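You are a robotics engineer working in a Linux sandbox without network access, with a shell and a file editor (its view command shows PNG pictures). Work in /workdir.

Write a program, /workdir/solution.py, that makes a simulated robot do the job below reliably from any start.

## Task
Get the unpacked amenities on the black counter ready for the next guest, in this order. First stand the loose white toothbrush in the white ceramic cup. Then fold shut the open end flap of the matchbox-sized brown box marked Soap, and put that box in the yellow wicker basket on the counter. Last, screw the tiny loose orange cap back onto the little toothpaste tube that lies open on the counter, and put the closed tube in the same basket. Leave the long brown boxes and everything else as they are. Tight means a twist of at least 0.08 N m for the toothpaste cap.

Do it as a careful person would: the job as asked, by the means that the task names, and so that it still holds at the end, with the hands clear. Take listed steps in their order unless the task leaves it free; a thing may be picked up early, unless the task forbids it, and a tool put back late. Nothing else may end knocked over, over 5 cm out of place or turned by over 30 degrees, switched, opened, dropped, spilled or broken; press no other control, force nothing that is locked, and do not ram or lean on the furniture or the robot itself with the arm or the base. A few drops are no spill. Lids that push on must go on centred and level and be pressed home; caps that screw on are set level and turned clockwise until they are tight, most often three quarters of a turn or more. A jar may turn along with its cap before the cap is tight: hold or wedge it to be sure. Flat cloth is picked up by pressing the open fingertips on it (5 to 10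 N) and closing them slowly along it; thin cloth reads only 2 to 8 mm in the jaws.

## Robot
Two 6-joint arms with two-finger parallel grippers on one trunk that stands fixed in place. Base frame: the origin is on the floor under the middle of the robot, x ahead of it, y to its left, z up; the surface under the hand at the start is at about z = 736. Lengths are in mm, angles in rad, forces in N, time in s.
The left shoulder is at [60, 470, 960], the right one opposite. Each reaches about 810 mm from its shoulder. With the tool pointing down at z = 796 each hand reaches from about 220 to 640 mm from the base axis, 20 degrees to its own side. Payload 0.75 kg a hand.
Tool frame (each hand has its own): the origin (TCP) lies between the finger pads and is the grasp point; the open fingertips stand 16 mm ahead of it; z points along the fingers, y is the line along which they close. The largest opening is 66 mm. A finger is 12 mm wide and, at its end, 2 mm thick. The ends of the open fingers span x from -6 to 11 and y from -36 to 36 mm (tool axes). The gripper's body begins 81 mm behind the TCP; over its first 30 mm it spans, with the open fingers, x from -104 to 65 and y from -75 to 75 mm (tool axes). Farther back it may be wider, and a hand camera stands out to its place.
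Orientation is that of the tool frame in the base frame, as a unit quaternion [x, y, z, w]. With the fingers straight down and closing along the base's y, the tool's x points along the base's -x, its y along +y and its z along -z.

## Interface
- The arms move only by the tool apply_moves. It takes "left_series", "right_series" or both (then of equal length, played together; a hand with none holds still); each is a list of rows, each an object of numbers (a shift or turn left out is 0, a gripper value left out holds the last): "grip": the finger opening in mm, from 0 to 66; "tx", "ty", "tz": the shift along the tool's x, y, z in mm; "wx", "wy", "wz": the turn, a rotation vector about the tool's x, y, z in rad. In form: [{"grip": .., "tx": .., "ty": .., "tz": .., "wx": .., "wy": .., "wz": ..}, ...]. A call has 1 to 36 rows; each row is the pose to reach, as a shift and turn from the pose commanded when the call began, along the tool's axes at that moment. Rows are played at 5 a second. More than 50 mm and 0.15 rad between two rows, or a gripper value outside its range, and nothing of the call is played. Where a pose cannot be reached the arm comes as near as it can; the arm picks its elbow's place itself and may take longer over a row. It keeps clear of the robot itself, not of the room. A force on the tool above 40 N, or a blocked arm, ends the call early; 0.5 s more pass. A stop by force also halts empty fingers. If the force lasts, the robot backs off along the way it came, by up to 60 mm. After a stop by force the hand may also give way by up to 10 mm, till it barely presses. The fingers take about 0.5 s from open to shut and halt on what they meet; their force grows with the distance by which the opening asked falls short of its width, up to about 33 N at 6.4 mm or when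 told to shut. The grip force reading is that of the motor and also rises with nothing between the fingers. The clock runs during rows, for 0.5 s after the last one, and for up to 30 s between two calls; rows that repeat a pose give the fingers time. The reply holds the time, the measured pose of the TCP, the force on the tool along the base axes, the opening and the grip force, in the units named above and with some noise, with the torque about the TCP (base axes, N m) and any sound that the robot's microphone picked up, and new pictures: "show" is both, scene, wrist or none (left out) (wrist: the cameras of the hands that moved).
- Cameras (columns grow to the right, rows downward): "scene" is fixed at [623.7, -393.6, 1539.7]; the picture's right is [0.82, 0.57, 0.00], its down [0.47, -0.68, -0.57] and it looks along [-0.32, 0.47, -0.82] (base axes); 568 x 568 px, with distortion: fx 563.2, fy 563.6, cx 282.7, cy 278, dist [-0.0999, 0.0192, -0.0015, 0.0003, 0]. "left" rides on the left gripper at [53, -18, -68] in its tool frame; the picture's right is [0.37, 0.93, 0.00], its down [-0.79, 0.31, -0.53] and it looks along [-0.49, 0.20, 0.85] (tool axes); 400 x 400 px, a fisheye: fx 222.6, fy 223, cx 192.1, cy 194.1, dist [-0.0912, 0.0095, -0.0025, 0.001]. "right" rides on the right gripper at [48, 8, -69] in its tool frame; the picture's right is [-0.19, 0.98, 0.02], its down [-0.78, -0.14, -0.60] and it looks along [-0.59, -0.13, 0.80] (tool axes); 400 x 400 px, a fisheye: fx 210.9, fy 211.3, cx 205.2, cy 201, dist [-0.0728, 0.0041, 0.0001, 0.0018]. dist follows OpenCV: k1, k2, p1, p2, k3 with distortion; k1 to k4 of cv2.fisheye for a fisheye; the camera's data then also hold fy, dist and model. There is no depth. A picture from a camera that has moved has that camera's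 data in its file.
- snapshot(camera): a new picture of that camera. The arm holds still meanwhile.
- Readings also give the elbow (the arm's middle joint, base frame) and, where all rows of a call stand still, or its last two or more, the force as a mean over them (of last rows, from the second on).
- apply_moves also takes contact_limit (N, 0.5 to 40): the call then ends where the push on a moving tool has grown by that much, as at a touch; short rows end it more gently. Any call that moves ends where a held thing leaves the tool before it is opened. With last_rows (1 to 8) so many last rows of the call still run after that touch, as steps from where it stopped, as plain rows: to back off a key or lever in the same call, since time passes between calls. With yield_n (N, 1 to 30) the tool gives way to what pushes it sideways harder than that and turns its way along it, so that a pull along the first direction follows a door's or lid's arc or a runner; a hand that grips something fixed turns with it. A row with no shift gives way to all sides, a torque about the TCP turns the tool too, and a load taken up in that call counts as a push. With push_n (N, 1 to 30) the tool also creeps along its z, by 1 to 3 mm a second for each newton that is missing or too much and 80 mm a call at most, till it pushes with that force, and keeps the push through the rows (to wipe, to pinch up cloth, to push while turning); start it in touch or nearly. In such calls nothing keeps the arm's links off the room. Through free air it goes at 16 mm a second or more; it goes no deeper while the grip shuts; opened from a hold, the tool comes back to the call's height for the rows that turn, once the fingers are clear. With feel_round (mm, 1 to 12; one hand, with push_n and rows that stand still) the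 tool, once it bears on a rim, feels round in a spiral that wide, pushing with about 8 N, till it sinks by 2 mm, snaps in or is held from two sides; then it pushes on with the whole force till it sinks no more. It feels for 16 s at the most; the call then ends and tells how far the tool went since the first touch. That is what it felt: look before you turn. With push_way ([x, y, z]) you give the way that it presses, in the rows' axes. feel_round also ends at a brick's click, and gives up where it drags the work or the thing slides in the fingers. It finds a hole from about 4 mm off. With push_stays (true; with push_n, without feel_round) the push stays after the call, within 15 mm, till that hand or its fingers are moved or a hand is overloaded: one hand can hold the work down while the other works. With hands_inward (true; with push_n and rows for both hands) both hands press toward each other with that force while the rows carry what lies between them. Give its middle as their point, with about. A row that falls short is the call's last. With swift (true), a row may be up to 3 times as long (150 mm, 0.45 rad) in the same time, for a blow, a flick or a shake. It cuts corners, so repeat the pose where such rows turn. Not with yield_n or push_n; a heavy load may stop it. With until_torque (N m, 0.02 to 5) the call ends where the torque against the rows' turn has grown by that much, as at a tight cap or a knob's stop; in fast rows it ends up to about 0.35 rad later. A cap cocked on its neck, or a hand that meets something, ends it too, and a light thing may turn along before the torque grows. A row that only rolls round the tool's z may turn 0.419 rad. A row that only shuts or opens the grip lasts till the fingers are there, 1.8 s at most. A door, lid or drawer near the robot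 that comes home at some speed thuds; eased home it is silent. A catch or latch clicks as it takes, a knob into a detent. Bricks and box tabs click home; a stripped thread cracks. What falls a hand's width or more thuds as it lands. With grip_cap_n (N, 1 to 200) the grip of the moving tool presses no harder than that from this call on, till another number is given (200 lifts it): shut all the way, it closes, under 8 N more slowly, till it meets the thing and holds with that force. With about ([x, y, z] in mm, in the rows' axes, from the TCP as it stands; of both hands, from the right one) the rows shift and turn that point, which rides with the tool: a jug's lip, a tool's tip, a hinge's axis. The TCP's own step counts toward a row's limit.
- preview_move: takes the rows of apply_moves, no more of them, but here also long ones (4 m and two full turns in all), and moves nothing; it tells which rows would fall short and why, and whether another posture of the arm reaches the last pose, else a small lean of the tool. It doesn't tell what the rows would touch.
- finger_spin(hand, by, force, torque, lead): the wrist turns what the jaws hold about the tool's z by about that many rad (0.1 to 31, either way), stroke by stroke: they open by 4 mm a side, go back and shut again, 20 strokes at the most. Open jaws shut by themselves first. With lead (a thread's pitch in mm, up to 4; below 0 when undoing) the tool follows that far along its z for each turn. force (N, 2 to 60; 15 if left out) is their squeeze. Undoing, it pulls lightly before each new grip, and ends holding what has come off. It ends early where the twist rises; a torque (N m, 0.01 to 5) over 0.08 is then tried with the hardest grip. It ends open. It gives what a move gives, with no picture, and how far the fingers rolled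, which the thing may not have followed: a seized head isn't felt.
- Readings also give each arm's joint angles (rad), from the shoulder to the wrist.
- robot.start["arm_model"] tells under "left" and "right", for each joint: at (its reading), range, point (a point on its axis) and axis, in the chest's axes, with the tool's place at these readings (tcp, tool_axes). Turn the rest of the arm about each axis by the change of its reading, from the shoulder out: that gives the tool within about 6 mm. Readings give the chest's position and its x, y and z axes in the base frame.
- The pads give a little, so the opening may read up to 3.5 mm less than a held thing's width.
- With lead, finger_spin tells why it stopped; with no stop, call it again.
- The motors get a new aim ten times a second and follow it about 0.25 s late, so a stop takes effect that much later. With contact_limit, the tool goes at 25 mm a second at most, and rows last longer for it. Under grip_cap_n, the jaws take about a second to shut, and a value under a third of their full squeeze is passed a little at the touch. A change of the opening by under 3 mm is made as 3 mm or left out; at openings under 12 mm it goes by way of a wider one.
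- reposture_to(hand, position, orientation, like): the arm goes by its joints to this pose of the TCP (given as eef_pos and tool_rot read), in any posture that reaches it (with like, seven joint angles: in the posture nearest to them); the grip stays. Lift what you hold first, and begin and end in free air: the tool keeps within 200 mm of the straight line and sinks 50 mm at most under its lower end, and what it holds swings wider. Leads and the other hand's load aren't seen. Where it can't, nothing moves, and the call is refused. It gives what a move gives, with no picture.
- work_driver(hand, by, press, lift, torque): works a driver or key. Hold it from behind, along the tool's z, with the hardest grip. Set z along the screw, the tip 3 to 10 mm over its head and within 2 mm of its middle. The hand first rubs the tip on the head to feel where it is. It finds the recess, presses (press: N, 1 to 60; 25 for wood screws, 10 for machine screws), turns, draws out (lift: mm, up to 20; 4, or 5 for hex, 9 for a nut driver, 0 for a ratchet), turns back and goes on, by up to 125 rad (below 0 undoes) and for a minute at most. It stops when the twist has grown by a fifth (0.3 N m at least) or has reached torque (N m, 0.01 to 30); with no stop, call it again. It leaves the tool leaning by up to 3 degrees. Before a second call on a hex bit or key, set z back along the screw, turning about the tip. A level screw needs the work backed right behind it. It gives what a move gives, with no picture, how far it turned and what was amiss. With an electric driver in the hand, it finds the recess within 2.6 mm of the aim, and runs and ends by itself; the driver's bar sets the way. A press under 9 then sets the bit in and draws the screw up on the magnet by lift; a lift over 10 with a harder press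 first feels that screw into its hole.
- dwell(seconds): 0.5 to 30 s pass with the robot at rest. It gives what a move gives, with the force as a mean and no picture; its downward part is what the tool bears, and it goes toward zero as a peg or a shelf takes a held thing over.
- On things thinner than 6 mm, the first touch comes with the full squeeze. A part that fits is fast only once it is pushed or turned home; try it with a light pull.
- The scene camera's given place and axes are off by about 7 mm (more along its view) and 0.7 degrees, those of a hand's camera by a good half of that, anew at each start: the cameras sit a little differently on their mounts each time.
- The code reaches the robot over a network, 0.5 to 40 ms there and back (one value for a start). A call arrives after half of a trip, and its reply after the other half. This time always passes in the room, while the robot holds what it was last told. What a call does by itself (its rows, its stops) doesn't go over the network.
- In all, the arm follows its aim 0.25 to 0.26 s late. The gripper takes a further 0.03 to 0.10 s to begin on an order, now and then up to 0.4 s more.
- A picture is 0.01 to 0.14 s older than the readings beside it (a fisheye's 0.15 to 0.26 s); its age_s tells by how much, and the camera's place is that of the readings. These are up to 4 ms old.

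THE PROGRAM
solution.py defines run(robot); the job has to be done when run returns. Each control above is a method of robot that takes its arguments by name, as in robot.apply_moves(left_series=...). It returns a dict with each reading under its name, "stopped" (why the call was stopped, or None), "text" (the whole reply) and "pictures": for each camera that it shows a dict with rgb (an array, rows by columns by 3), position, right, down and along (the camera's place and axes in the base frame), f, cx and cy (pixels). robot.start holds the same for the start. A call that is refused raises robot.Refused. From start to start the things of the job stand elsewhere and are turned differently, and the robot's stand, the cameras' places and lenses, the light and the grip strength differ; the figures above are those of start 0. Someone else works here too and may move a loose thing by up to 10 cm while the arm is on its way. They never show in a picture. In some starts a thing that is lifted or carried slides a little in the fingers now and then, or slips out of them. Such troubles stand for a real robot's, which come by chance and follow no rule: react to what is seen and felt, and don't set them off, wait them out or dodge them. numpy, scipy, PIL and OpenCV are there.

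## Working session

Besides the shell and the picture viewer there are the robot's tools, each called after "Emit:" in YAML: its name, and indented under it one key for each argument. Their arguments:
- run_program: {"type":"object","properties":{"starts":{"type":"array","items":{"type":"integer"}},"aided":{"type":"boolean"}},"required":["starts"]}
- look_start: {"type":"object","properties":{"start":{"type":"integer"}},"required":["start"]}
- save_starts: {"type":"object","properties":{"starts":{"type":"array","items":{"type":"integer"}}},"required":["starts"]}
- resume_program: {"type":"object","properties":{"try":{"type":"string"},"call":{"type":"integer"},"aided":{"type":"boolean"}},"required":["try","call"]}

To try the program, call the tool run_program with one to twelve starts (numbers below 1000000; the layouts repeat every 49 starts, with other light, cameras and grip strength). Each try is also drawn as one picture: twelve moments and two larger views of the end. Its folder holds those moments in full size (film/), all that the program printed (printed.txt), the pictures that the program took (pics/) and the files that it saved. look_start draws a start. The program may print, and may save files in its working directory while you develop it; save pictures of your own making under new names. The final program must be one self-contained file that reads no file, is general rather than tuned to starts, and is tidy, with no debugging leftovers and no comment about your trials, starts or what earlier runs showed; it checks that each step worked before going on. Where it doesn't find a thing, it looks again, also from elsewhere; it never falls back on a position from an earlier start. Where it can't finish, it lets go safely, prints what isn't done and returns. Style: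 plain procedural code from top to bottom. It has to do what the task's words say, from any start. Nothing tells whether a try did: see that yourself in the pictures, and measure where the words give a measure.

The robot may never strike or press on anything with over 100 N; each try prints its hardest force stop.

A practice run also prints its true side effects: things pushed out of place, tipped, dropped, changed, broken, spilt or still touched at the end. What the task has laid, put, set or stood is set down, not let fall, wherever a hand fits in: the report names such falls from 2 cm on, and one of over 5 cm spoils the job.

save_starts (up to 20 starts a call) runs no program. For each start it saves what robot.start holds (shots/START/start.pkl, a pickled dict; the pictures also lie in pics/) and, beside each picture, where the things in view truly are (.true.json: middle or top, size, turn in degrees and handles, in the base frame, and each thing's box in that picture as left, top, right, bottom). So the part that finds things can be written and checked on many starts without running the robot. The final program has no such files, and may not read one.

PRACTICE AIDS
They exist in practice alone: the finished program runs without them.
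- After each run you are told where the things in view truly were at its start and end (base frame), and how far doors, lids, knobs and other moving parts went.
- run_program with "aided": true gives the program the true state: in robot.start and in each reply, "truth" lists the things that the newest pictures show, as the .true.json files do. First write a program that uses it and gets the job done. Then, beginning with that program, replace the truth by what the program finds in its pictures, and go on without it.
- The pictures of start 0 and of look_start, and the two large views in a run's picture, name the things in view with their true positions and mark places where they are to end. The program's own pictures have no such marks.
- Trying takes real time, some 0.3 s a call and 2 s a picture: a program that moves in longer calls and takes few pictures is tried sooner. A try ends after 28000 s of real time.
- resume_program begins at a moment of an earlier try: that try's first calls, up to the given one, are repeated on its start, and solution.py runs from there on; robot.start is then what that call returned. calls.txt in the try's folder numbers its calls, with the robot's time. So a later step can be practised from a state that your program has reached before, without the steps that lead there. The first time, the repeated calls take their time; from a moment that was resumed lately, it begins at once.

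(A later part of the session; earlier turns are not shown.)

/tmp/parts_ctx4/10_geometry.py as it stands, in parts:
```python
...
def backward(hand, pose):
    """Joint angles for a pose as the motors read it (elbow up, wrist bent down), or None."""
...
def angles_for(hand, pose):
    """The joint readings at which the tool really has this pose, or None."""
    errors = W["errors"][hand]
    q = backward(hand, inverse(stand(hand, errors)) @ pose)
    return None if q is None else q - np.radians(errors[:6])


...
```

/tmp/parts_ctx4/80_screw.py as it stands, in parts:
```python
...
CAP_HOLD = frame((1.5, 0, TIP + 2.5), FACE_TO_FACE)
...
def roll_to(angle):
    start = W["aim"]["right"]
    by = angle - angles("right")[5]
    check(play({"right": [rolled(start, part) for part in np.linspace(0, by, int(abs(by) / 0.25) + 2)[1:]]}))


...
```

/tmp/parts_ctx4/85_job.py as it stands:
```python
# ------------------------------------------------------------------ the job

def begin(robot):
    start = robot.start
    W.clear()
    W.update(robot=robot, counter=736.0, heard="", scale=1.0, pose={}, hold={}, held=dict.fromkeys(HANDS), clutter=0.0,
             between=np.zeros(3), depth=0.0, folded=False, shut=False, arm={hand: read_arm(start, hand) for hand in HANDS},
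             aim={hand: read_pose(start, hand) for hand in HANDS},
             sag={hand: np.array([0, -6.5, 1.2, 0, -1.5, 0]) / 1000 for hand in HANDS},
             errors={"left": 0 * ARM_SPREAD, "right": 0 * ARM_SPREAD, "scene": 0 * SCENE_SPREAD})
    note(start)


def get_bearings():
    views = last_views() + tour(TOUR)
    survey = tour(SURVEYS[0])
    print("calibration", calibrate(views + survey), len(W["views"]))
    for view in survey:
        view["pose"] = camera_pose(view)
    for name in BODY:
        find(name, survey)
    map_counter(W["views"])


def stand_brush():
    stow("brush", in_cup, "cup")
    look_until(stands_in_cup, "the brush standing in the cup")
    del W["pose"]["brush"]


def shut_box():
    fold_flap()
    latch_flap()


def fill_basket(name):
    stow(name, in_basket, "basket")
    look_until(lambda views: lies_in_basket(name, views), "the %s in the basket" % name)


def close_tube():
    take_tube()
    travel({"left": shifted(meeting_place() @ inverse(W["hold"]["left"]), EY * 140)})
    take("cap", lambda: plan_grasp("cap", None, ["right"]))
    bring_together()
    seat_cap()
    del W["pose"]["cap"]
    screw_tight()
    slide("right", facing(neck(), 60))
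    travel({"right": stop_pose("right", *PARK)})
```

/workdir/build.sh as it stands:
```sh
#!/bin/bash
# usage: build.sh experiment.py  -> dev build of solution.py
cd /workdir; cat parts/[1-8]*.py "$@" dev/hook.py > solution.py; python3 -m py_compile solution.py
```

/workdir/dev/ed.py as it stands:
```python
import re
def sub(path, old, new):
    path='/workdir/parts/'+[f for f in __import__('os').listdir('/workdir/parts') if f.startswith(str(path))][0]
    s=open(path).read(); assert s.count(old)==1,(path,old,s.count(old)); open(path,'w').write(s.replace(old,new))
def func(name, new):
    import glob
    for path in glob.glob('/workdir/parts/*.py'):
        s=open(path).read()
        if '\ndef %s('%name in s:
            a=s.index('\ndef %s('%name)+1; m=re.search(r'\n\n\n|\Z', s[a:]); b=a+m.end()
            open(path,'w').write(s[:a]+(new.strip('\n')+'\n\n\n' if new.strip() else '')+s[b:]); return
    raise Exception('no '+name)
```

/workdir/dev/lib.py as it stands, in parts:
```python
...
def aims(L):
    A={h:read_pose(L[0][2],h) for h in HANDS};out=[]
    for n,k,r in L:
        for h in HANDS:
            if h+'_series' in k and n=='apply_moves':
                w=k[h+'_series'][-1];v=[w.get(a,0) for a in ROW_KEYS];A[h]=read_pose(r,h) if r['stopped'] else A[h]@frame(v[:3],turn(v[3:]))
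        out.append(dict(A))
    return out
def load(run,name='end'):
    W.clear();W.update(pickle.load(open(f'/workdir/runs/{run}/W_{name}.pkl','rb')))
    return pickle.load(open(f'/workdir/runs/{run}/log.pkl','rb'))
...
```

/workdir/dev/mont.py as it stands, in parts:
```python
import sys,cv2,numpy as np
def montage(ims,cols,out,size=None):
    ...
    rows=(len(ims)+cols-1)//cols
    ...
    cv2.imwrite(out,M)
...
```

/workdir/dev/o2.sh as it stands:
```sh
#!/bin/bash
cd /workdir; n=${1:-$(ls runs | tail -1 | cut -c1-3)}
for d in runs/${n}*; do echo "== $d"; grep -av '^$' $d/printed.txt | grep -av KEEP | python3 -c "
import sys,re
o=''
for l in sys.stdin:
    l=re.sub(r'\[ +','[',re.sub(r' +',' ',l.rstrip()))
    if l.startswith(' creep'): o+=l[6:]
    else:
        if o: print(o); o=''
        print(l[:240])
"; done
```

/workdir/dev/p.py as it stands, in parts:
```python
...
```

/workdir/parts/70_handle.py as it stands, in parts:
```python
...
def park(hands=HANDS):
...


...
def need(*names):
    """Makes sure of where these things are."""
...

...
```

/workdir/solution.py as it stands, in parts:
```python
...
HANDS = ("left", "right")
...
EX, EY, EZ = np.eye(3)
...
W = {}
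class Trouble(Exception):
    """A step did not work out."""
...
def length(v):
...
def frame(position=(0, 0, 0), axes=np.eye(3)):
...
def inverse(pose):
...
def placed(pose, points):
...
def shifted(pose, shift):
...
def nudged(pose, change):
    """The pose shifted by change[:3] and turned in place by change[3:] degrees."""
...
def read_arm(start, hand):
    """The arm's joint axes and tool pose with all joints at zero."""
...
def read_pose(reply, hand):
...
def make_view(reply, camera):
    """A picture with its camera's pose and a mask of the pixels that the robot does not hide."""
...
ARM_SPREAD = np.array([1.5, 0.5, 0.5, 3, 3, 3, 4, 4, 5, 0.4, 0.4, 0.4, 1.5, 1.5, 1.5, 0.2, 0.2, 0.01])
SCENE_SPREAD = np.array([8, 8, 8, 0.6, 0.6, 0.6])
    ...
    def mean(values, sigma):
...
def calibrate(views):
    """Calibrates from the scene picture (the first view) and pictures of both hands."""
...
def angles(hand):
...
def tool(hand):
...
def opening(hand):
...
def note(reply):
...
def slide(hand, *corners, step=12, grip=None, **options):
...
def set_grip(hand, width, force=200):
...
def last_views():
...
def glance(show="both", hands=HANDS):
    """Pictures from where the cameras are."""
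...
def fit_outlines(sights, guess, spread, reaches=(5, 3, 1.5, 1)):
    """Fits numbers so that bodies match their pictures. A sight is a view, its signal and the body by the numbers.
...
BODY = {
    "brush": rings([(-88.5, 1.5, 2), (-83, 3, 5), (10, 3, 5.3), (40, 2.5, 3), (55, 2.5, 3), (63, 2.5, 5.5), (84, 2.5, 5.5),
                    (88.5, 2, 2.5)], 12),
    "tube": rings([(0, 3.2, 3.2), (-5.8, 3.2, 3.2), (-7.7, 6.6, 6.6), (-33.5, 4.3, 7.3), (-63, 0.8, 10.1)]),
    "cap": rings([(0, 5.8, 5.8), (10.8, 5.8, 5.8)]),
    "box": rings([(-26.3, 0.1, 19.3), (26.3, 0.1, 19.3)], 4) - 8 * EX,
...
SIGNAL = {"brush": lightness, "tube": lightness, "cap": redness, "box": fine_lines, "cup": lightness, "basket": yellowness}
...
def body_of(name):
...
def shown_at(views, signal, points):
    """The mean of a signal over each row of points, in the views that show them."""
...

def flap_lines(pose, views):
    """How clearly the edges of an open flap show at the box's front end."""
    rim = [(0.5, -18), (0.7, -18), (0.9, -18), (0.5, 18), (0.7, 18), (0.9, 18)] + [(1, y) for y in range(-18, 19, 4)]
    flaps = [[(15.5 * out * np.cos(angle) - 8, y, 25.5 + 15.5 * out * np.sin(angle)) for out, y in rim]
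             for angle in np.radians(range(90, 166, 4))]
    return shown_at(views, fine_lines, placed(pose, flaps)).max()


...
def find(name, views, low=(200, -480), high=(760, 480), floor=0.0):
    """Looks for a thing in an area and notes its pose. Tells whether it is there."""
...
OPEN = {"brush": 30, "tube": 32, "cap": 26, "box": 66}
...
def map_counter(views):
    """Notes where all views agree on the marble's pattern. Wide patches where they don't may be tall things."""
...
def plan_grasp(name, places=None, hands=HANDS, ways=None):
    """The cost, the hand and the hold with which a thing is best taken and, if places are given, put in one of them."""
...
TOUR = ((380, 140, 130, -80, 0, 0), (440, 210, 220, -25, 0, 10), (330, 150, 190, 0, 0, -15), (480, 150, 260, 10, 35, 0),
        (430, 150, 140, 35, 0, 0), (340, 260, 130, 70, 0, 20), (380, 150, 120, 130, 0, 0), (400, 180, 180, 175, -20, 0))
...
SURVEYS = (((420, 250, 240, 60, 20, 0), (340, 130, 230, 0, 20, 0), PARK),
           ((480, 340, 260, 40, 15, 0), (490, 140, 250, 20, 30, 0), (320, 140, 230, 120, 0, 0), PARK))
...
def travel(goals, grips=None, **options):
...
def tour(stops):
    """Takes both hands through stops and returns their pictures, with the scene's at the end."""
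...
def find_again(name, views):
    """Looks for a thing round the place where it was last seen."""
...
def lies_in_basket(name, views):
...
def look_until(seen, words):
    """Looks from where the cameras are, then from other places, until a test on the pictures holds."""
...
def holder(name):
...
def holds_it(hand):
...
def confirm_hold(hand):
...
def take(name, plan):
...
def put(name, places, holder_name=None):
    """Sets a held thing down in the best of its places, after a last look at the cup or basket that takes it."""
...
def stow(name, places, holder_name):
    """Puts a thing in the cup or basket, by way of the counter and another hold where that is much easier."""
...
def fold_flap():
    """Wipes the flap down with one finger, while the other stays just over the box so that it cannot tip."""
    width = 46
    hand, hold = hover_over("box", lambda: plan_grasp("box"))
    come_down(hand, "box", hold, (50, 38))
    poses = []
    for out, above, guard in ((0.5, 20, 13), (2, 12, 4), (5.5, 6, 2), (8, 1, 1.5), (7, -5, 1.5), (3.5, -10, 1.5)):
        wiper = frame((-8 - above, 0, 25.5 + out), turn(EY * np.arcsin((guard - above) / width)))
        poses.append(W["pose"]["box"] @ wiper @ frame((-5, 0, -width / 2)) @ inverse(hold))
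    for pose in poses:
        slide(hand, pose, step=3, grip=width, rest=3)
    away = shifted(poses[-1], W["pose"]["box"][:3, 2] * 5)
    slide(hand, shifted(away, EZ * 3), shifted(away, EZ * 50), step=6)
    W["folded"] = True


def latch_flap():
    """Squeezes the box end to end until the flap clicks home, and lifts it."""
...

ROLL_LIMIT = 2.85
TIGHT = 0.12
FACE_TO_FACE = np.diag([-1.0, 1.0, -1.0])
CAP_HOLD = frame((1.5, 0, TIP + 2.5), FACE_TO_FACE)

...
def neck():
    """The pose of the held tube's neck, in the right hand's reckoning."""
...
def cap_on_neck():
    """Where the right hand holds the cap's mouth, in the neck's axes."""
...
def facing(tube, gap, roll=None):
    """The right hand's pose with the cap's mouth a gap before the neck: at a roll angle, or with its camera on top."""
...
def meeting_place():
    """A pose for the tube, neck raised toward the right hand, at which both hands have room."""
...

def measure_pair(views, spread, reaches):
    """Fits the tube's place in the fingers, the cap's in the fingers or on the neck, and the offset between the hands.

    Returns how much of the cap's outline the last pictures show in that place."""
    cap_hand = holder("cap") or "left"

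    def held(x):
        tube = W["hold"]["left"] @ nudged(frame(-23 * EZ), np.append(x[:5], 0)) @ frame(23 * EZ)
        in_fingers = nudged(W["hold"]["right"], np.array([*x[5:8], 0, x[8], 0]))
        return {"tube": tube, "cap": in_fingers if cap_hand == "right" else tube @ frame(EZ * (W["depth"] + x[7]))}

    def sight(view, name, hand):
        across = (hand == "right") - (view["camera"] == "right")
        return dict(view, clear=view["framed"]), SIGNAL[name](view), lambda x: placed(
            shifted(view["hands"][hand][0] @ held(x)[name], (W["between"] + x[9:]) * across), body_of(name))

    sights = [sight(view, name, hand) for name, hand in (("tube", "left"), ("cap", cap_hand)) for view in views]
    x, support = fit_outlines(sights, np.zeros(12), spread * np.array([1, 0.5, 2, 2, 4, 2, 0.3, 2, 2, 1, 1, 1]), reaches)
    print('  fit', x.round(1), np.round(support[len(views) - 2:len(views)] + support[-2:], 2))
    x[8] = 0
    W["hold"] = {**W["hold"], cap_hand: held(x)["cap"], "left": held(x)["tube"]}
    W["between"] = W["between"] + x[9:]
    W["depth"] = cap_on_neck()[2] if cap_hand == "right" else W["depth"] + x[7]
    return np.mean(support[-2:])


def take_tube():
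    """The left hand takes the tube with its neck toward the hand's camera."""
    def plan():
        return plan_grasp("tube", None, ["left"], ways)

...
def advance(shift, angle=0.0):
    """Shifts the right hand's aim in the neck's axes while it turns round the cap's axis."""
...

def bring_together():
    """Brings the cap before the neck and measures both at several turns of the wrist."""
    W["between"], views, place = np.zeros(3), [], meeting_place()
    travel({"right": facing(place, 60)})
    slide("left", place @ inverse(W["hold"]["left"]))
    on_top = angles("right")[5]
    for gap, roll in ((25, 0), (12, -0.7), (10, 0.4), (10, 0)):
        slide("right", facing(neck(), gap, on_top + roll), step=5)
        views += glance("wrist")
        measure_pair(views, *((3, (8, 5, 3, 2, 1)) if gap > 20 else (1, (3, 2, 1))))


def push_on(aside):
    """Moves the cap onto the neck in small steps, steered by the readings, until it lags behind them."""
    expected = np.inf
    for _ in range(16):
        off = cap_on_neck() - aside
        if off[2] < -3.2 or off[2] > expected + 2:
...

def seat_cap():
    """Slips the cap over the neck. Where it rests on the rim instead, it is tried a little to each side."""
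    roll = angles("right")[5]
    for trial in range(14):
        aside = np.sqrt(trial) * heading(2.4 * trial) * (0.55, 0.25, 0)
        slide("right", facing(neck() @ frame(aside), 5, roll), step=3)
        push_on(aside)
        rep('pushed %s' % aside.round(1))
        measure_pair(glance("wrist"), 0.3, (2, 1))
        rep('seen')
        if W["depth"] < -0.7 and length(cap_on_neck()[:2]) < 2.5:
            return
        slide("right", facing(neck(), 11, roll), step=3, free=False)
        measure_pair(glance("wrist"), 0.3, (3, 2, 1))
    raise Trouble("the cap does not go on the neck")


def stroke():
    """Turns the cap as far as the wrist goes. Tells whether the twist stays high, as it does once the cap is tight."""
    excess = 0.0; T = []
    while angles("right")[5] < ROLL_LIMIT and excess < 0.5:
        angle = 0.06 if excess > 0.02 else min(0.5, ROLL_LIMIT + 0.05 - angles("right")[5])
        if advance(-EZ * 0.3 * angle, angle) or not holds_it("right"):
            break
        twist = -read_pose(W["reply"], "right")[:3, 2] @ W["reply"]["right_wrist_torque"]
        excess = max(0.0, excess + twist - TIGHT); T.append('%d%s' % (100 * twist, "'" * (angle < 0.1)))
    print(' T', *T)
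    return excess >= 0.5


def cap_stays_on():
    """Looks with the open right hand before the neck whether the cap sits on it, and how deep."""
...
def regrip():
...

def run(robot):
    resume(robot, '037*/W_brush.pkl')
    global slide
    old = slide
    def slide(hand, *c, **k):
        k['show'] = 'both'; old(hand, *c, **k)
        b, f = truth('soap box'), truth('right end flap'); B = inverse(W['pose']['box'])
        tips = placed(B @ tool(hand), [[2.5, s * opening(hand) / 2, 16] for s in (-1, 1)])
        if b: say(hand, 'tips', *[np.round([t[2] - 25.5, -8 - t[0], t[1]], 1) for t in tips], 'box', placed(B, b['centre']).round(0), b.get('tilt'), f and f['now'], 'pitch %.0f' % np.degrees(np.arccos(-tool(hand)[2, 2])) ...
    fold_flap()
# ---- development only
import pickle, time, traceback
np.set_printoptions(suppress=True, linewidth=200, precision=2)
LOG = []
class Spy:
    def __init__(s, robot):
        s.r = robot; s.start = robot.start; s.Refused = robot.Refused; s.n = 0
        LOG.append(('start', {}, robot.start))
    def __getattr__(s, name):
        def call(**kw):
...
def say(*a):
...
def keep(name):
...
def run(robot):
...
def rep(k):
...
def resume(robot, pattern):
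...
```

```bash
cd /workdir && python3 - <<'EOF'
exec(open('/workdir/dev/ed.py').read())
func('flap_lines','''
def flap_lines(pose, views, slants=range(90, 166, 4)):
    """How clearly a flap's edges show at the box's front end, at the best of some slants (0 degrees is shut)."""
    rim = [(0.5, -18), (0.7, -18), (0.9, -18), (0.5, 18), (0.7, 18), (0.9, 18)] + [(1, y) for y in range(-18, 19, 4)]
    flaps = [[(15.5 * out * np.cos(angle) - 8, y, 25.5 + 15.5 * out * np.sin(angle)) for out, y in rim]
             for angle in np.radians(slants)]
    return shown_at(views, fine_lines, placed(pose, flaps)).max()
''')
sub(70,'''    slide(hand, shifted(away, EZ * 3), shifted(away, EZ * 50), step=6)
    W["folded"] = True
''','''    slide(hand, shifted(away, EZ * 3), shifted(away, EZ * 50), step=6, show="wrist")
    views = last_views()
    if find_again("box", views):
        print('  flap', flap_lines(W["pose"]["box"], views) - flap_lines(W["pose"]["box"], views, range(2, 90, 4)))
        if flap_lines(W["pose"]["box"], views) > flap_lines(W["pose"]["box"], views, range(2, 90, 4)) + 0.3:
            raise Trouble("the flap still stands open")
    W["folded"] = True
''')
func('measure_pair','''
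def measure_pair(views, spread, reaches):
    """Fits the tube's place in the fingers, the cap's in the fingers or on the neck, and the offset between the hands.

    Returns how much of the cap's outline the last pictures show in that place."""
    cap_hand = holder("cap") or "left"

    def held(x):
        tube = W["hold"]["left"] @ nudged(frame(-23 * EZ), np.append(x[:5], 0)) @ frame(23 * EZ)
        in_fingers = nudged(W["hold"]["right"], np.array([*x[5:8], 0, x[8], 0]))
        return {"tube": tube, "cap": in_fingers if cap_hand == "right" else tube @ frame(EZ * (W["depth"] + x[7]))}

    def sight(view, name, hand):
        def body(x):
            size = 1 + (x[12] * (EX + EY) if name == "tube" else x[13])
            offset = (W["between"] + x[9:12]) * ((hand == "right") - (view["camera"] == "right"))
            return placed(shifted(view["hands"][hand][0] @ held(x)[name], offset), body_of(name) * size)

        return dict(view, clear=view["framed"]), SIGNAL[name](view), body

    sights = [sight(view, name, hand) for name, hand in (("tube", "left"), ("cap", cap_hand)) for view in views]
    spreads = np.append(spread * np.array([1, 0.5, 2, 2, 4, 2, 0.3, 2, 2, 1, 1, 1]), (0.04, 0.04))
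    x, support = fit_outlines(sights, 0 * spreads, spreads, reaches)
    print('  fit', x[:12].round(1), x[12:], np.round(support[len(views) - 2:len(views)] + support[-2:], 2))
    x[8] = 0
    W["hold"] = {**W["hold"], cap_hand: held(x)["cap"], "left": held(x)["tube"]}
    W["between"] = W["between"] + x[9:12]
    W["depth"] = cap_on_neck()[2] if cap_hand == "right" else W["depth"] + x[7]
    return np.mean(support[-2:])
''')
func('bring_together','''
def bring_together():
    W["between"], place = np.zeros(3), meeting_place()
    travel({"right": facing(place, 60)})
    slide("left", place @ inverse(W["hold"]["left"]))


def line_up(rolls):
    """Measures cap and neck at some turns of the wrist, from so far that neither hides the other."""
    views = []
    for roll in rolls:
        slide("right", facing(neck(), 28, roll), step=5, free=W["depth"] > 3)
        views += glance("wrist")
        for hand in HANDS:
            confirm_hold(hand)
        measure_pair(views, *((3, (8, 5, 3, 2, 1)) if len(views) == 2 else (1, (3, 2, 1))))
''')
func('seat_cap','''
def seat_cap():
    """Slips the cap over the neck. Where it rests on the rim instead, it is tried a little to each side."""
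    roll = angles("right")[5]
    for trial, aside in enumerate(ASIDE):
        line_up(roll + np.array((0, -0.7, 0.4, 0) if trial % 5 == 0 else (0,)))
        for gap in (12, 5):
            slide("right", facing(neck() @ frame((*aside, 0)), gap, roll), step=3)
        push_on((*aside, 0))
        rep('pushed %s' % (aside,))
        measure_pair(glance("wrist", ["left"]), 0.3, (2, 1))
        rep('seen')
        if W["depth"] < -0.7 and length(cap_on_neck()[:2]) < 3:
            return
    raise Trouble("the cap does not go on the neck")
''')
sub(80,'TIGHT = 0.12\n','ASIDE = ((0, 0), (0.7, 0), (-0.7, 0), (1.4, 0), (-1.4, 0), (0, 0), (0.5, 0.7), (-0.5, -0.7), (0.5, -0.7), (-0.5, 0.7),\n         (0, 0), (2.1, 0), (-2.1, 0))\n')
func('stroke','''
def stroke():
    """Turns the cap as far as the wrist goes, or until the twist stays high. Returns the twist toward the end."""
    twists = [0.0] * 5
    while angles("right")[5] < ROLL_LIMIT and np.mean(twists[-5:]) < 0.17:
        angle = min(0.5, ROLL_LIMIT + 0.05 - angles("right")[5])
        if advance(-EZ * 0.3 * angle * (W["depth"] > HOME), angle) or not holds_it("right"):
            break
        twists.append(-read_pose(W["reply"], "right")[:3, 2] @ W["reply"]["right_wrist_torque"])
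    print(' T', (100 * np.array(twists[5:])).astype(int))
    return np.mean(twists[-5:])
''')
sub(80,'ROLL_LIMIT = 2.85\n','ROLL_LIMIT = 2.85\nHOME = -4.0\nTIGHT = 0.1\n')
func('screw_tight','''
def let_go_of_cap():
    W["held"]["right"] = None
    set_grip("right", OPEN["cap"])
    slide("right", facing(neck(), W["depth"] + 18, angles("right")[5]), step=4, rest=0, free=False)


def screw_tight():
    """Turns the cap stroke by stroke, until it is down on the tube's shoulder and a hard twist takes it no farther."""
    for _ in range(8):
        if not holder("cap"):
            regrip()
        before, twist = W["depth"], stroke()
        let_go_of_cap()
        if not cap_stays_on():
            W["capped"] = False
            raise Trouble("the cap has come off the neck")
        rep('off %.1f' % W['depth'])
        if twist > TIGHT and before - 0.6 < W["depth"] < HOME * W["scale"]:
            return
    raise Trouble("the cap does not get tight")
''')
open('/workdir/parts/85_job.py','w').write('''# ------------------------------------------------------------------ the job

def begin(robot):
    start = robot.start
    W.clear()
    W.update(robot=robot, counter=736.0, heard="", scale=1.0, pose={}, hold={}, held=dict.fromkeys(HANDS), clutter=0.0,
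             between=np.zeros(3), depth=0.0, folded=False, capped=False, arm={hand: read_arm(start, hand) for hand in HANDS},
             aim={hand: read_pose(start, hand) for hand in HANDS},
             sag={hand: np.array([0, -6.5, 1.2, 0, -1.5, 0]) / 1000 for hand in HANDS},
             errors={"left": 0 * ARM_SPREAD, "right": 0 * ARM_SPREAD, "scene": 0 * SCENE_SPREAD})
    note(start)


def get_bearings():
    views = [make_view(W["robot"].start, camera) for camera in ("scene", *HANDS)] + tour(TOUR)
    survey = tour(SURVEYS[0])
    print("calibration", calibrate(views + survey), len(W["views"]))
    for name in BODY:
        find(name, survey)
    map_counter(W["views"])


def stand_brush():
    need("cup", "brush")
    stow("brush", in_cup, "cup")
    look_until(stands_in_cup, "the brush standing in the cup")
    del W["pose"]["brush"]


def shut_box():
    need("basket", "box")
    fold_flap()
    latch_flap()


def fill_basket(name):
    if not holder(name):
        need("basket", name)
    if holder(name) or not lies_in_basket(name, last_views()):
        stow(name, in_basket, "basket")
        look_until(lambda views: lies_in_basket(name, views), "the %s in the basket" % name)


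def close_tube():
    need(*["tube"] if W["capped"] else ["tube", "cap"])
    take_tube()
    travel({"left": shifted(meeting_place() @ inverse(W["hold"]["left"]), EY * 140)})
    if not W["capped"]:
        take("cap", lambda: plan_grasp("cap", None, ["right"]))
    bring_together()
    if W["capped"]:
        let_go_of_cap()
        cap_stays_on()
    else:
        seat_cap()
        W["capped"] = True
        del W["pose"]["cap"]
    screw_tight()
    slide("right", facing(neck(), 60))
    park(["right"])


def withdraw(hand):
    """Takes a hand back and up from whatever it was at."""
    name = W["held"][hand]
    if not holds_it(hand) or name == "cap" and W["capped"]:
        W["held"][hand] = None
        set_grip(hand, min(66, opening(hand) + 16))
    if tool(hand)[2, 3] < W["counter"] + 220:
        back = tool(hand) @ frame(-25 * EZ)
        slide(hand, back, shifted(back, EZ * 50), free=False)


def lay_aside(hand):
    if W["held"][hand]:
        put(W["held"][hand], on_counter)
        park([hand])


def attempt(action, *arguments):
    """Tells whether an action went through."""
    try:
        action(*arguments)
    except (Trouble, W["robot"].Refused) as trouble:
        say("Trouble:", trouble)
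        return False
    return True


def clear_hands():
    """After a mishap, lays what the hands still hold on the counter and takes them out of the way."""
    for action in (withdraw, lambda hand: park([hand]), lay_aside):
        for hand in ("right", "left"):
            attempt(action, hand)


STEPS = (("finding the things", get_bearings), ("standing the toothbrush in the cup", stand_brush),
         ("shutting the soap box", shut_box), ("putting the soap box in the basket", fill_basket, "box"),
         ("screwing the cap on the tube", close_tube), ("putting the tube in the basket", fill_basket, "tube"))


''')
open('/workdir/exp/full.py','w').write('''def run(robot):
    first = 0
    if robot.start['time_s'] > 0:
        resume(robot, '*/W_s?.pkl'); first = W['step'] + 1
    else:
        begin(robot)
    for number, (_, *step) in enumerate(STEPS):
        if not first <= number <= LAST: continue
        for _ in range(TRIES):
            if attempt(*step):
                break
            clear_hands()
        else:
            print("Not done:", "; ".join(words for words, *_ in STEPS[number:]))
            return
        W['step'] = number; keep('s%d' % number)
    say('DONE')
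LAST, TRIES = 5, 2
''')
EOF
./build.sh exp/full.py && python3 -m pyflakes solution.py 2>/dev/null | head
```

```text
(no output)
```

```bash
cd /workdir && python3 - <<'EOF'
exec(open('/workdir/dev/ed.py').read())
func('shut_box','''
def shut_box():
    if not W["shut"]:
        need("basket", "box")
        fold_flap()
        latch_flap()
''')
sub(85,'folded=False, capped=False, arm','folded=False, shut=False, capped=False,\n             arm')
sub(85,'''    if not W["capped"]:
        take("cap", lambda: plan_grasp("cap", None, ["right"]))
    bring_together()
    if W["capped"]:
        let_go_of_cap()
        cap_stays_on()
    else:
        seat_cap()
''','''    if W["capped"]:
        W["hold"]["right"] = CAP_HOLD
        bring_together()
        let_go_of_cap()
    else:
        take("cap", lambda: plan_grasp("cap", None, ["right"]))
        bring_together()
        seat_cap()
''')
func('cap_stays_on','')
func('let_go_of_cap','''
def let_go_of_cap():
    """Takes the right hand off the cap, and looks whether that sits on the neck and how deep."""
    W["held"]["right"] = None
    set_grip("right", OPEN["cap"])
    slide("right", facing(neck(), W["depth"] + 18, angles("right")[5]), step=4, rest=0, free=False)
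    roll_to(angles_for("right", facing(neck(), 18))[5])
    confirm_hold("left")
    W["capped"] = measure_pair(glance("wrist"), 1, (4, 2, 1)) > 0.45
    if not W["capped"]:
        raise Trouble("the cap has come off the neck")
''')
sub(80,'''        if not cap_stays_on():
            W["capped"] = False
            raise Trouble("the cap has come off the neck")
''','')
EOF
./build.sh exp/full.py
```

```text
(no output)
```

Emit:
run_program:
  starts: [5,10,16,12]
  aided: true

```text
start 5: the program ran to its end; ended at 358 s after 166 calls; force stops 0; side effects: none; picture: runs/039_start5/film.png
truly, at the start (base frame, mm): toothbrush middle [479.0, -102.0, 741.0], turned -177.0 degrees; toothbrush cup top [621.0, -127.0, 740.0], turned -97.0 degrees; right end flap middle [361.0, 164.0, 757.0], turned to 146.8 degrees (shut 0.0, open 165.0); soap box middle [355.0, 194.0, 742.0], turned -80.0 degrees; counter basket middle [553.0, 89.0, 769.0], turned 19.0 degrees; toothpaste tube middle [393.0, 2.0, 741.0], turned 4.0 degrees; toothpaste cap middle [353.0, -25.0, 740.0], turned -75.0 degrees; toothbrush cup middle [621.0, -127.0, 784.0], turned -97.0 degrees; shampoo bottle cap middle [631.0, 284.0, 802.0], turned -96.0 degrees; small shampoo bottle middle [631.0, 284.0, 770.0], turned -96.0 degrees; small steel bin middle [593.0, -353.0, 826.0], turned -126.0 degrees; body wash bottle cap middle [641.0, 364.0, 802.0], turned -114.0 degrees; lotion bottle cap middle [607.0, 431.0, 802.0], turned -58.0 degrees; small body wash bottle middle [641.0, 364.0, 770.0], turned -114.0 degrees; small lotion bottle middle [607.0, 431.0, 770.0], turned -58.0 degrees; top drawer middle [459.0, -240.0, 594.0], slid to 0.0 (shut 0.0, open 380.0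)
truly, at the end (base frame, mm): toothbrush middle [633.0, -118.0, 820.0], turned 38.0 degrees; toothbrush cup top [621.0, -127.0, 740.0], turned -97.0 degrees; right end flap middle [538.0, 52.0, 749.0], turned to -0.0 degrees (shut 0.0, open 165.0); soap box middle [544.0, 77.0, 749.0], turned -104.0 degrees; counter basket middle [553.0, 89.0, 769.0], turned 19.0 degrees; toothpaste tube middle [583.0, 118.0, 748.0], turned 31.0 degrees; small steel bin middle [593.0, -353.0, 826.0], turned -126.0 degrees; shampoo bottle cap middle [631.0, 284.0, 802.0], turned -96.0 degrees; toothbrush cup middle [621.0, -127.0, 784.0], turned -97.0 degrees; lotion bottle cap middle [607.0, 431.0, 802.0], turned -58.0 degrees; small shampoo bottle middle [631.0, 284.0, 770.0], turned -96.0 degrees; body wash bottle cap middle [641.0, 364.0, 802.0], turned -114.0 degrees; toothpaste cap middle [599.0, 92.0, 748.0], turned -149.0 degrees; small lotion bottle middle [607.0, 431.0, 770.0], turned -58.0 degrees; top drawer middle [459.0, -240.0, 594.0], slid to 0.0 (shut 0.0, open 380.0); small body wash bottle middle [641.0, 364.0, 770.0], turned -114.0 degrees
truly, parts that move: right end flap turns from 0 (shut) to 165 (open) degrees: 146.8 at the start, -0 to 146.8 on the way, -0 at the end; top drawer slides from 0 (shut) to 380 (open) mm: 0 at the start, 0 to 0 on the way, 0 at the end; right end flap turns from 0 (shut) to 165 (open) degrees: 146.8 at the start, 146.8 to 146.8 on the way, 146.8 at the end; right end flap turns from 0 (shut) to 165 (open) degrees: -0 at the start, -0 to -0 on the way, -0 at the end; left end flap turns from 0 (shut) to 165 (open) degrees: -0 at the start, -0 to -0 on the way, -0 at the end; left end flap turns from 0 (shut) to 165 (open) degrees: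 -0 at the start, -0 to -0 on the way, -0 at the end; left end flap turns from 0 (shut) to 165 (open) degrees: -0 at the start, -0 to -0 on the way, -0 at the end; spray bottle trigger turns from 0 (shut) to 20 (open) degrees: -0 at the start, -0 to -0 on the way, -0 at the end

start 10: the program ran to its end; ended at 488 s after 249 calls; force stops 0; side effects: none; picture: runs/039_start10/film.png
truly, at the start (base frame, mm): toothbrush middle [471.0, -219.0, 744.0], turned 151.0 degrees; toothbrush cup top [631.0, -248.0, 744.0], turned -71.0 degrees; right end flap middle [391.0, 88.0, 762.0], turned to 150.7 degrees (shut 0.0, open 165.0); soap box middle [399.0, 118.0, 746.0], turned -105.0 degrees; counter basket middle [570.0, -8.0, 773.0], turned 19.0 degrees; toothpaste tube middle [414.0, -90.0, 744.0], turned 1.0 degrees; toothpaste cap middle [378.0, -111.0, 743.0], turned -105.0 degrees; shampoo bottle cap middle [666.0, 182.0, 806.0], turned -59.0 degrees; body wash bottle cap middle [663.0, 251.0, 806.0], turned -126.0 degrees; small shampoo bottle middle [666.0, 182.0, 774.0], turned -59.0 degrees; small body wash bottle middle [663.0, 251.0, 774.0], turned -126.0 degrees
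truly, at the end (base frame, mm): toothbrush middle [638.0, -234.0, 824.0], turned 58.0 degrees; toothbrush cup top [631.0, -248.0, 744.0], turned -71.0 degrees; right end flap middle [521.0, -40.0, 752.0], turned to -0.0 degrees (shut 0.0, open 165.0); soap box middle [539.0, -22.0, 753.0], turned -136.0 degrees; counter basket middle [569.0, -9.0, 773.0], turned 18.0 degrees; toothpaste tube middle [589.0, 6.0, 751.0], turned 30.0 degrees; toothbrush cup middle [631.0, -248.0, 788.0], turned -71.0 degrees; body wash bottle cap middle [663.0, 251.0, 806.0], turned -126.0 degrees; shampoo bottle cap middle [666.0, 182.0, 806.0], turned -59.0 degrees; lotion bottle cap middle [670.0, 326.0, 806.0], turned -65.0 degrees; small body wash bottle middle [663.0, 251.0, 774.0], turned -126.0 degrees; small shampoo bottle middle [666.0, 182.0, 774.0], turned -59.0 degrees; small lotion bottle middle [670.0, 326.0, 774.0], turned -65.0 degrees
truly, parts that move: right end flap turns from 0 (shut) to 165 (open) degrees: 150.7 at the start, -0 to 150.7 on the way, -0 at the end; right end flap turns from 0 (shut) to 165 (open) degrees: 150.7 at the start, 150.7 to 150.7 on the way, 150.7 at the end; left end flap turns from 0 (shut) to 165 (open) degrees: -0 at the start, -0 to -0 on the way, -0 at the end; right end flap turns from 0 (shut) to 165 (open) degrees: -0 at the start, -0 to -0 on the way, -0 at the end; left end flap turns from 0 (shut) to 165 (open) degrees: -0 at the start, -0 to -0 on the way, -0 at the end; left end flap turns from 0 (shut) to 165 (open) degrees: -0 at the start, -0 to -0 on the way, -0 at the end; right end flap turns from 0 (shut) to 165 (open) degrees: -0 at the start, -0 to -0 on the way, -0 at the end; right end flap turns from 0 (shut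) to 165 (open) degrees: -0 at the start, -0 to -0 on the way, -0 at the end

start 16: the program ran to its end; ended at 423 s after 196 calls; force stops 0; side effects: none; picture: runs/039_start16/film.png
truly, at the start (base frame, mm): toothbrush middle [446.0, -121.0, 737.0], turned 157.0 degrees; toothbrush cup top [614.0, -170.0, 737.0], turned -89.0 degrees; right end flap middle [382.0, 138.0, 751.0], turned to 120.9 degrees (shut 0.0, open 165.0); soap box middle [392.0, 170.0, 739.0], turned -109.0 degrees; counter basket middle [614.0, 64.0, 766.0], turned -21.0 degrees; toothpaste tube middle [400.0, -36.0, 738.0], turned 1.0 degrees; toothpaste cap middle [370.0, -50.0, 737.0], turned -71.0 degrees; toothbrush cup middle [614.0, -170.0, 781.0], turned -89.0 degrees
truly, at the end (base frame, mm): toothbrush middle [623.0, -157.0, 819.0], turned 57.0 degrees; toothbrush cup top [614.0, -170.0, 737.0], turned -89.0 degrees; soap box middle [583.0, 68.0, 746.0], turned 74.0 degrees; counter basket middle [614.0, 64.0, 766.0], turned -21.0 degrees; toothpaste tube middle [624.0, 92.0, 745.0], turned 65.0 degrees; toothbrush cup middle [614.0, -170.0, 781.0], turned -89.0 degrees; shampoo bottle cap middle [650.0, 234.0, 799.0], turned -67.0 degrees; small shampoo bottle middle [650.0, 234.0, 767.0], turned -67.0 degrees; body wash bottle cap middle [677.0, 302.0, 799.0], turned -34.0 degrees; left end flap middle [576.0, 43.0, 745.0], turned to -0.0 degrees (shut 0.0, open 165.0); small steel bin middle [634.0, -437.0, 818.0], turned -89.0 degrees; lotion bottle cap middle [661.0, 377.0, 799.0], turned -84.0 degrees; small body wash bottle middle [677.0, 302.0, 767.0], turned -34.0 degrees; small lotion bottle middle [661.0, 377.0, 767.0], turned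 -84.0 degrees
truly, parts that move: right end flap turns from 0 (shut) to 165 (open) degrees: 120.9 at the start, -0 to 120.9 on the way, -0 at the end; left end flap turns from 0 (shut) to 165 (open) degrees: -0 at the start, -0 to -0 on the way, -0 at the end; left end flap turns from 0 (shut) to 165 (open) degrees: -0 at the start, -0 to -0 on the way, -0 at the end; left end flap turns from 0 (shut) to 165 (open) degrees: -0 at the start, -0 to -0 on the way, -0 at the end; left end flap turns from 0 (shut) to 165 (open) degrees: -0 at the start, -0 to -0 on the way, -0 at the end; left end flap turns from 0 (shut) to 165 (open) degrees: -0 at the start, -0 to -0 on the way, -0 at the end; left end flap turns from 0 (shut) to 165 (open) degrees: -0 at the start, -0 to -0 on the way, -0 at the end; left end flap turns from 0 (shut) to 165 (open) degrees: -0 at the start, -0 to -0 on the way, -0 at the end

start 12: the program ran to its end; ended at 433 s after 213 calls; force stops 0; side effects: none; picture: runs/039_start12/film.png
truly, at the start (base frame, mm): toothbrush middle [467.0, -112.0, 747.0], turned 100.0 degrees; toothbrush cup top [627.0, -225.0, 747.0], turned -84.0 degrees; right end flap middle [386.0, 103.0, 763.0], turned to 141.7 degrees (shut 0.0, open 165.0); soap box middle [379.0, 134.0, 749.0], turned -78.0 degrees; counter basket middle [595.0, 19.0, 776.0], turned -92.0 degrees; toothpaste tube middle [404.0, -79.0, 747.0], turned 3.0 degrees; toothpaste cap middle [375.0, -114.0, 746.0], turned -49.0 degrees; shampoo bottle cap middle [650.0, 212.0, 809.0], turned -83.0 degrees; toothbrush cup middle [627.0, -225.0, 791.0], turned -84.0 degrees; body wash bottle cap middle [649.0, 275.0, 809.0], turned -22.0 degrees; lotion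 bottle cap middle [633.0, 324.0, 809.0], turned -80.0 degrees; small shampoo bottle middle [650.0, 212.0, 777.0], turned -83.0 degrees; small body wash bottle middle [649.0, 275.0, 777.0], turned -22.0 degrees; small lotion bottle middle [633.0, 324.0, 777.0], turned -80.0 degrees
truly, at the end (base frame, mm): toothbrush middle [609.0, -238.0, 822.0], turned -146.0 degrees; toothbrush cup top [627.0, -225.0, 747.0], turned -84.0 degrees; right end flap middle [597.0, 18.0, 755.0], turned to -0.0 degrees (shut 0.0, open 165.0); soap box middle [615.0, 36.0, 756.0], turned -136.0 degrees; counter basket middle [595.0, 19.0, 776.0], turned -92.0 degrees; toothpaste tube middle [549.0, 26.0, 755.0], turned -78.0 degrees; lotion bottle cap middle [633.0, 324.0, 809.0], turned -80.0 degrees; toothbrush cup middle [627.0, -225.0, 791.0], turned -84.0 degrees; body wash bottle cap middle [649.0, 275.0, 809.0], turned -22.0 degrees; shampoo bottle cap middle [650.0, 212.0, 809.0], turned -83.0 degrees; small lotion bottle middle [633.0, 324.0, 777.0], turned -80.0 degrees; small body wash bottle middle [649.0, 275.0, 777.0], turned -22.0 degrees; small shampoo bottle middle [650.0, 212.0, 777.0], turned -83.0 degrees; toothpaste cap middle [556.0, -5.0, 754.0], turned -156.0 degrees
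truly, parts that move: right end flap turns from 0 (shut) to 165 (open) degrees: 141.7 at the start, -0 to 141.7 on the way, -0 at the end; left end flap turns from 0 (shut) to 165 (open) degrees: -0 at the start, -0 to -0 on the way, -0 at the end; left end flap turns from 0 (shut) to 165 (open) degrees: -0 at the start, -0 to -0 on the way, -0 at the end; left end flap turns from 0 (shut) to 165 (open) degrees: -0 at the start, -0 to -0 on the way, -0 at the end; spray bottle trigger turns from 0 (shut) to 20 (open) degrees: -0 at the start, -0 to -0 on the way, -0 at the end; right end flap turns from 0 (shut) to 165 (open) degrees: -0 at the start, -0 to -0 on the way, -0 at the end; right end flap turns from 0 (shut) to 165 (open) degrees: -0 at the start, -0 to -0 on the way, -0 at the end
```

```bash
cd /workdir; dev/o2.sh | grep -v '^ fit'
```

```text
== runs/039_start10
calibration 0.43625466228640797 26
 in cup 1.3947166
 in cup 2.938966
 flap -0.7263905887164941
 [58] {'heard': 'click'}
[125 t=294] pushed (0, 0) [-1. 0.7 -0. ] q0.8 F11 9.7
[126 t=295] seen [-0.9 0.8 0.2] q0.8 F11 9.7 d=0.7 62/63
[137 t=310] pushed (0.7, 0) [0.7 0.5 0.2] q0.8 F15 9.7
[138 t=310] seen [0.7 0.4 0.5] q0.8 F15 9.7 d=-0.2 62/63
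[149 t=325] pushed (-0.7, 0) [-1.7 0.8 -0. ] q0.8 F15 9.7
[150 t=326] seen [-1.3 0.9 0.4] q0.8 F15 9.7 d=0.7 62/63
[160 t=339] pushed (1.4, 0) [1. 0.1 0.1] q0.8 F13 9.7
[161 t=340] seen [1.2 0.1 0.2] q0.8 F12 9.7 d=0.7 62/63
[172 t=354] pushed (-1.4, 0) [-1. 1.1 0.7] q0.8 F17 9.7
[173 t=355] seen [-1.1 1.2 0.4] q0.8 F16 9.7 d=0.8 63/63
[193 t=385] pushed (0, 0) [-0.9 0.1 -2.7] q0.8 F15 9.7
[194 t=386] seen [-1.1 0. -2.8] q0.8 F15 9.7 d=-2.9 63/63
 T [17 -3 13 0 16]
[203 t=399] off -3.5 [-3.2 -0.4 16.5] q0.7 F-9 25.8 d=-3.3 63/63
 T [14 -1 9 -4 1 0 12 14 15 16 16 14]
[224 t=434] off -5.0 [-2.8 -2.1 15.7] q0.7 F-9 25.8 d=-5.5 65/65
 T [7 26 26 25]
[237 t=456] off -5.3 [0.2 0.9 13.7] q0.6 F-12 25.8 d=-5.5 65/65
[249 t=488] DONE
== runs/039_start12
calibration 0.4086874757425165 26
No close fit of the brush
 in cup 2.7000859
 flap -0.22043072571883293
 [54] {'heard': 'click'}
[108 t=251] pushed (0, 0) [-0.1 0.1 -3.1] q0.9 F16 10.4
[109 t=252] seen [-0.2 0.3 -3.1] q0.9 F15 10.4 d=-3.1 63/64
 T [1 0 5 8]
[117 t=264] off -3.3 [-3.9 -3.4 14.9] q0.8 F-11 26.5 d=-3.6 64/64
 T [1 -4 14 -2 6 0 8 -2 9 9 14 9]
[138 t=298] off -4.7 [-1.3 -3.4 14.6] q0.8 F-7 25.5 d=-5.7 67/67
 T [0 -3 20 3 20 3 5 12 24 13 8 3]
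[159 t=333] off -5.4 [-1.2 -2.9 12.9] q0.7 F-12 25.5 d=-6.4 72/72
 T [8 3 4 2 7 21 5 13 20 11 17 4]
[180 t=367] off -6.1 [-2.6 -4.1 14.6] q0.6 F-6 25.5 d=-6.0 77/77
 T [8 9 16 13 20 9 3 6 16 23 11 3]
[201 t=401] off -5.7 [-2.7 -3.7 12.6] q0.6 F-11 25.5 d=-5.6 81/81
[213 t=433] DONE
== runs/039_start16
calibration 0.40424972263438297 26
 in cup 1.7467562
 in cup 3.0
 flap -0.34563127599452215
 [60] {'heard': 'click'}
[117 t=276] pushed (0, 0) [-0.4 0.1 -2.6] q0.8 F16 10.5
[118 t=277] seen [-0.3 -0. -2.5] q0.8 F16 10.5 d=-1.8 62/62
 T [16 19 -3 7 -6]
[127 t=290] off -3.2 [-1.4 -1.2 15.8] q0.7 F-13 26.5 d=-3.5 62/62
 T [11 10 5 -1 5 6 -2 14 14 11 5 12]
[148 t=324] off -4.8 [-2.4 -2.1 15.6] q0.8 F-11 26.5 d=-4.5 62/62
 T [16 15 16 16 17 1 27 9 25 27]
[167 t=356] off -5.7 [0.1 -3.1 13.1] q0.8 F-10 25.5 d=-5.4 63/63
 T [16 4 17 21 28]
[181 t=379] off -5.9 [0.7 0.8 11.7] q0.7 F-13 26.5 d=-5.4 63/63
[196 t=423] DONE
== runs/039_start5
calibration 0.3887544694987797 26
 in cup 2.7883005
 flap -0.047799278033220816
 [55] {'heard': 'click'}
[109 t=255] pushed (0, 0) [-0.7 0.4 -3.2] q0.8 F14 10.1
[110 t=256] seen [-0.7 0.4 -2.7] q0.8 F15 10.1 d=-3.4 62/62
 T [-4 15 12 -4 -2]
[119 t=269] off -3.6 [-2.9 -0.1 16.8] q0.8 F-10 26.0 d=-3.9 63/63
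 T [-4 5 -3 -3 18 -4 16 -4 2 18 15 4]
[140 t=303] off -5.1 [-3.3 -0.4 15.1] q0.8 F-14 26.0 d=-6.1 63/63
 T [23 26 18 15 1]
[154 t=326] off -5.3 [-0.8 1.5 13.9] q0.8 F-8 26.0 d=-6.1 63/63
[166 t=358] DONE
```

```bash
cd /workdir && python3 dev/p.py 039_start12 109 201 lr 166 75 && cat > dev/tw.py <<'EOF'
exec(open('/workdir/dev/lib.py').read())
L=load(sys.argv[1]);A=aims(L)
for i in range(int(sys.argv[2]),int(sys.argv[3])+1):
    r=L[i][2];W['heard']='';note(r)
    if r['right_opening']>14: continue
    n=-read_pose(r,'right')[:3,2]
    print(i,'q%.2f'%angles('right')[5],'lag%.1f'%((backward('right',A[i]['right'])-angles('right'))[5]*1e3),'T%.2f'%(n@r['right_wrist_torque']),'TL%.2f'%(n@r['left_wrist_torque']),r['left_opening'],r['left_grasp_force'],r['right_opening'],r['right_grasp_force'])
EOF
python3 dev/tw.py 039_start12 120 180; python3 dev/tw.py 039_start16 150 181
```

```text
122 q-2.86 lag0.5 T0.12 TL0.05 12.0 22.0 10.4 22.2
123 q-2.36 lag4.9 T0.02 TL0.01 12.0 22.1 10.4 21.5
124 q-1.86 lag5.7 T-0.05 TL0.02 12.0 22.1 10.4 22.1
125 q-1.36 lag10.3 T0.15 TL0.01 12.0 22.3 10.4 22.3
126 q-0.85 lag-2.0 T-0.02 TL-0.00 12.0 21.9 10.4 22.0
127 q-0.37 lag9.3 T0.06 TL-0.05 12.0 21.7 10.4 22.1
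128 q0.14 lag-0.9 T-0.01 TL0.02 12.0 22.0 10.4 21.7
129 q0.64 lag-7.5 T0.09 TL-0.06 12.0 21.9 10.4 21.7
130 q1.13 lag1.3 T-0.02 TL-0.15 12.0 21.9 10.4 21.7
131 q1.63 lag0.1 T0.09 TL-0.18 12.0 22.2 10.4 21.9
132 q2.14 lag-6.0 T0.09 TL-0.12 12.0 22.0 10.4 21.7
133 q2.64 lag-1.5 T0.15 TL-0.18 12.0 22.2 10.4 22.0
134 q2.90 lag3.7 T0.09 TL-0.05 12.0 22.2 10.4 22.1
143 q-2.85 lag-4.1 T0.10 TL0.06 12.0 21.9 10.4 22.1
144 q-2.34 lag-9.2 T-0.01 TL0.09 12.0 22.0 10.4 22.3
145 q-1.84 lag-13.8 T-0.04 TL0.10 12.0 22.3 10.4 21.8
146 q-1.36 lag8.7 T0.21 TL0.02 12.0 22.1 10.4 22.0
147 q-0.86 lag7.5 T0.03 TL0.08 12.0 21.4 10.4 21.8
148 q-0.36 lag7.1 T0.20 TL0.08 12.0 22.2 10.7 21.3
149 q0.14 lag0.3 T0.04 TL0.03 12.0 21.2 10.4 21.7
150 q0.63 lag1.1 T0.05 TL0.02 12.0 21.9 10.7 21.8
151 q1.12 lag12.2 T0.13 TL0.04 12.0 22.2 10.4 22.0
152 q1.62 lag13.1 T0.25 TL-0.01 12.0 22.0 10.7 22.3
153 q2.13 lag8.9 T0.13 TL-0.17 12.0 21.7 10.7 22.4
154 q2.63 lag10.0 T0.08 TL-0.14 12.0 22.1 10.4 21.7
155 q2.91 lag3.0 T0.04 TL-0.08 12.0 22.0 10.7 22.0
164 q-2.84 lag-11.5 T0.08 TL0.04 12.0 22.1 10.4 22.0
165 q-2.36 lag7.0 T0.09 TL0.03 12.0 21.9 10.4 22.5
166 q-1.86 lag6.1 T0.04 TL0.02 12.0 21.6 10.7 22.6
167 q-1.36 lag2.6 T0.05 TL-0.06 12.0 22.0 10.7 22.0
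168 q-0.86 lag4.7 T0.03 TL0.06 12.0 21.5 10.4 21.8
169 q-0.37 lag6.7 T0.08 TL-0.02 12.0 22.3 10.4 21.9
170 q0.13 lag5.4 T0.21 TL0.07 12.0 21.8 10.4 22.0
171 q0.63 lag3.7 T0.06 TL-0.01 12.0 21.9 10.7 22.0
172 q1.13 lag5.1 T0.13 TL-0.04 12.0 22.0 10.7 21.9
173 q1.62 lag13.1 T0.21 TL0.03 12.0 21.9 10.4 21.9
174 q2.13 lag6.7 T0.12 TL-0.20 12.0 21.6 10.7 21.7
175 q2.63 lag4.4 T0.17 TL-0.10 12.0 21.7 10.7 22.3
176 q2.91 lag-2.8 T0.04 TL-0.14 12.0 22.3 10.7 21.9
153 q-2.85 lag0.5 T0.06 TL-0.07 12.2 26.0 10.4 25.5
154 q-2.34 lag-4.9 T0.16 TL0.00 12.2 26.2 10.4 26.0
155 q-1.84 lag0.9 T0.16 TL-0.01 12.2 25.7 10.4 26.1
156 q-1.35 lag8.4 T0.16 TL-0.02 12.2 26.3 10.4 25.9
157 q-0.85 lag4.7 T0.17 TL-0.12 12.2 26.0 10.4 26.3
158 q-0.35 lag4.5 T0.17 TL-0.05 12.2 26.0 10.5 26.2
159 q0.15 lag-1.2 T0.02 TL-0.07 12.2 25.8 10.5 26.3
160 q0.64 lag6.8 T0.27 TL-0.15 12.2 25.9 10.4 26.5
161 q1.14 lag1.4 T0.09 TL-0.05 12.2 26.0 10.5 26.2
162 q1.63 lag11.3 T0.26 TL-0.13 12.2 25.7 10.5 26.0
163 q2.13 lag13.4 T0.27 TL-0.15 12.2 25.8 10.5 26.3
172 q-2.84 lag-13.5 T-0.07 TL-0.04 12.2 26.1 10.5 25.8
173 q-2.35 lag0.2 T0.17 TL-0.10 12.2 26.3 10.5 26.2
174 q-1.85 lag1.0 T0.04 TL-0.09 12.2 25.8 10.5 25.3
175 q-1.35 lag4.5 T0.17 TL-0.04 12.2 26.4 10.5 25.7
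176 q-0.86 lag2.9 T0.21 TL-0.03 12.2 25.6 10.4 25.9
177 q-0.36 lag3.8 T0.28 TL-0.09 12.2 26.5 10.5 25.8
```

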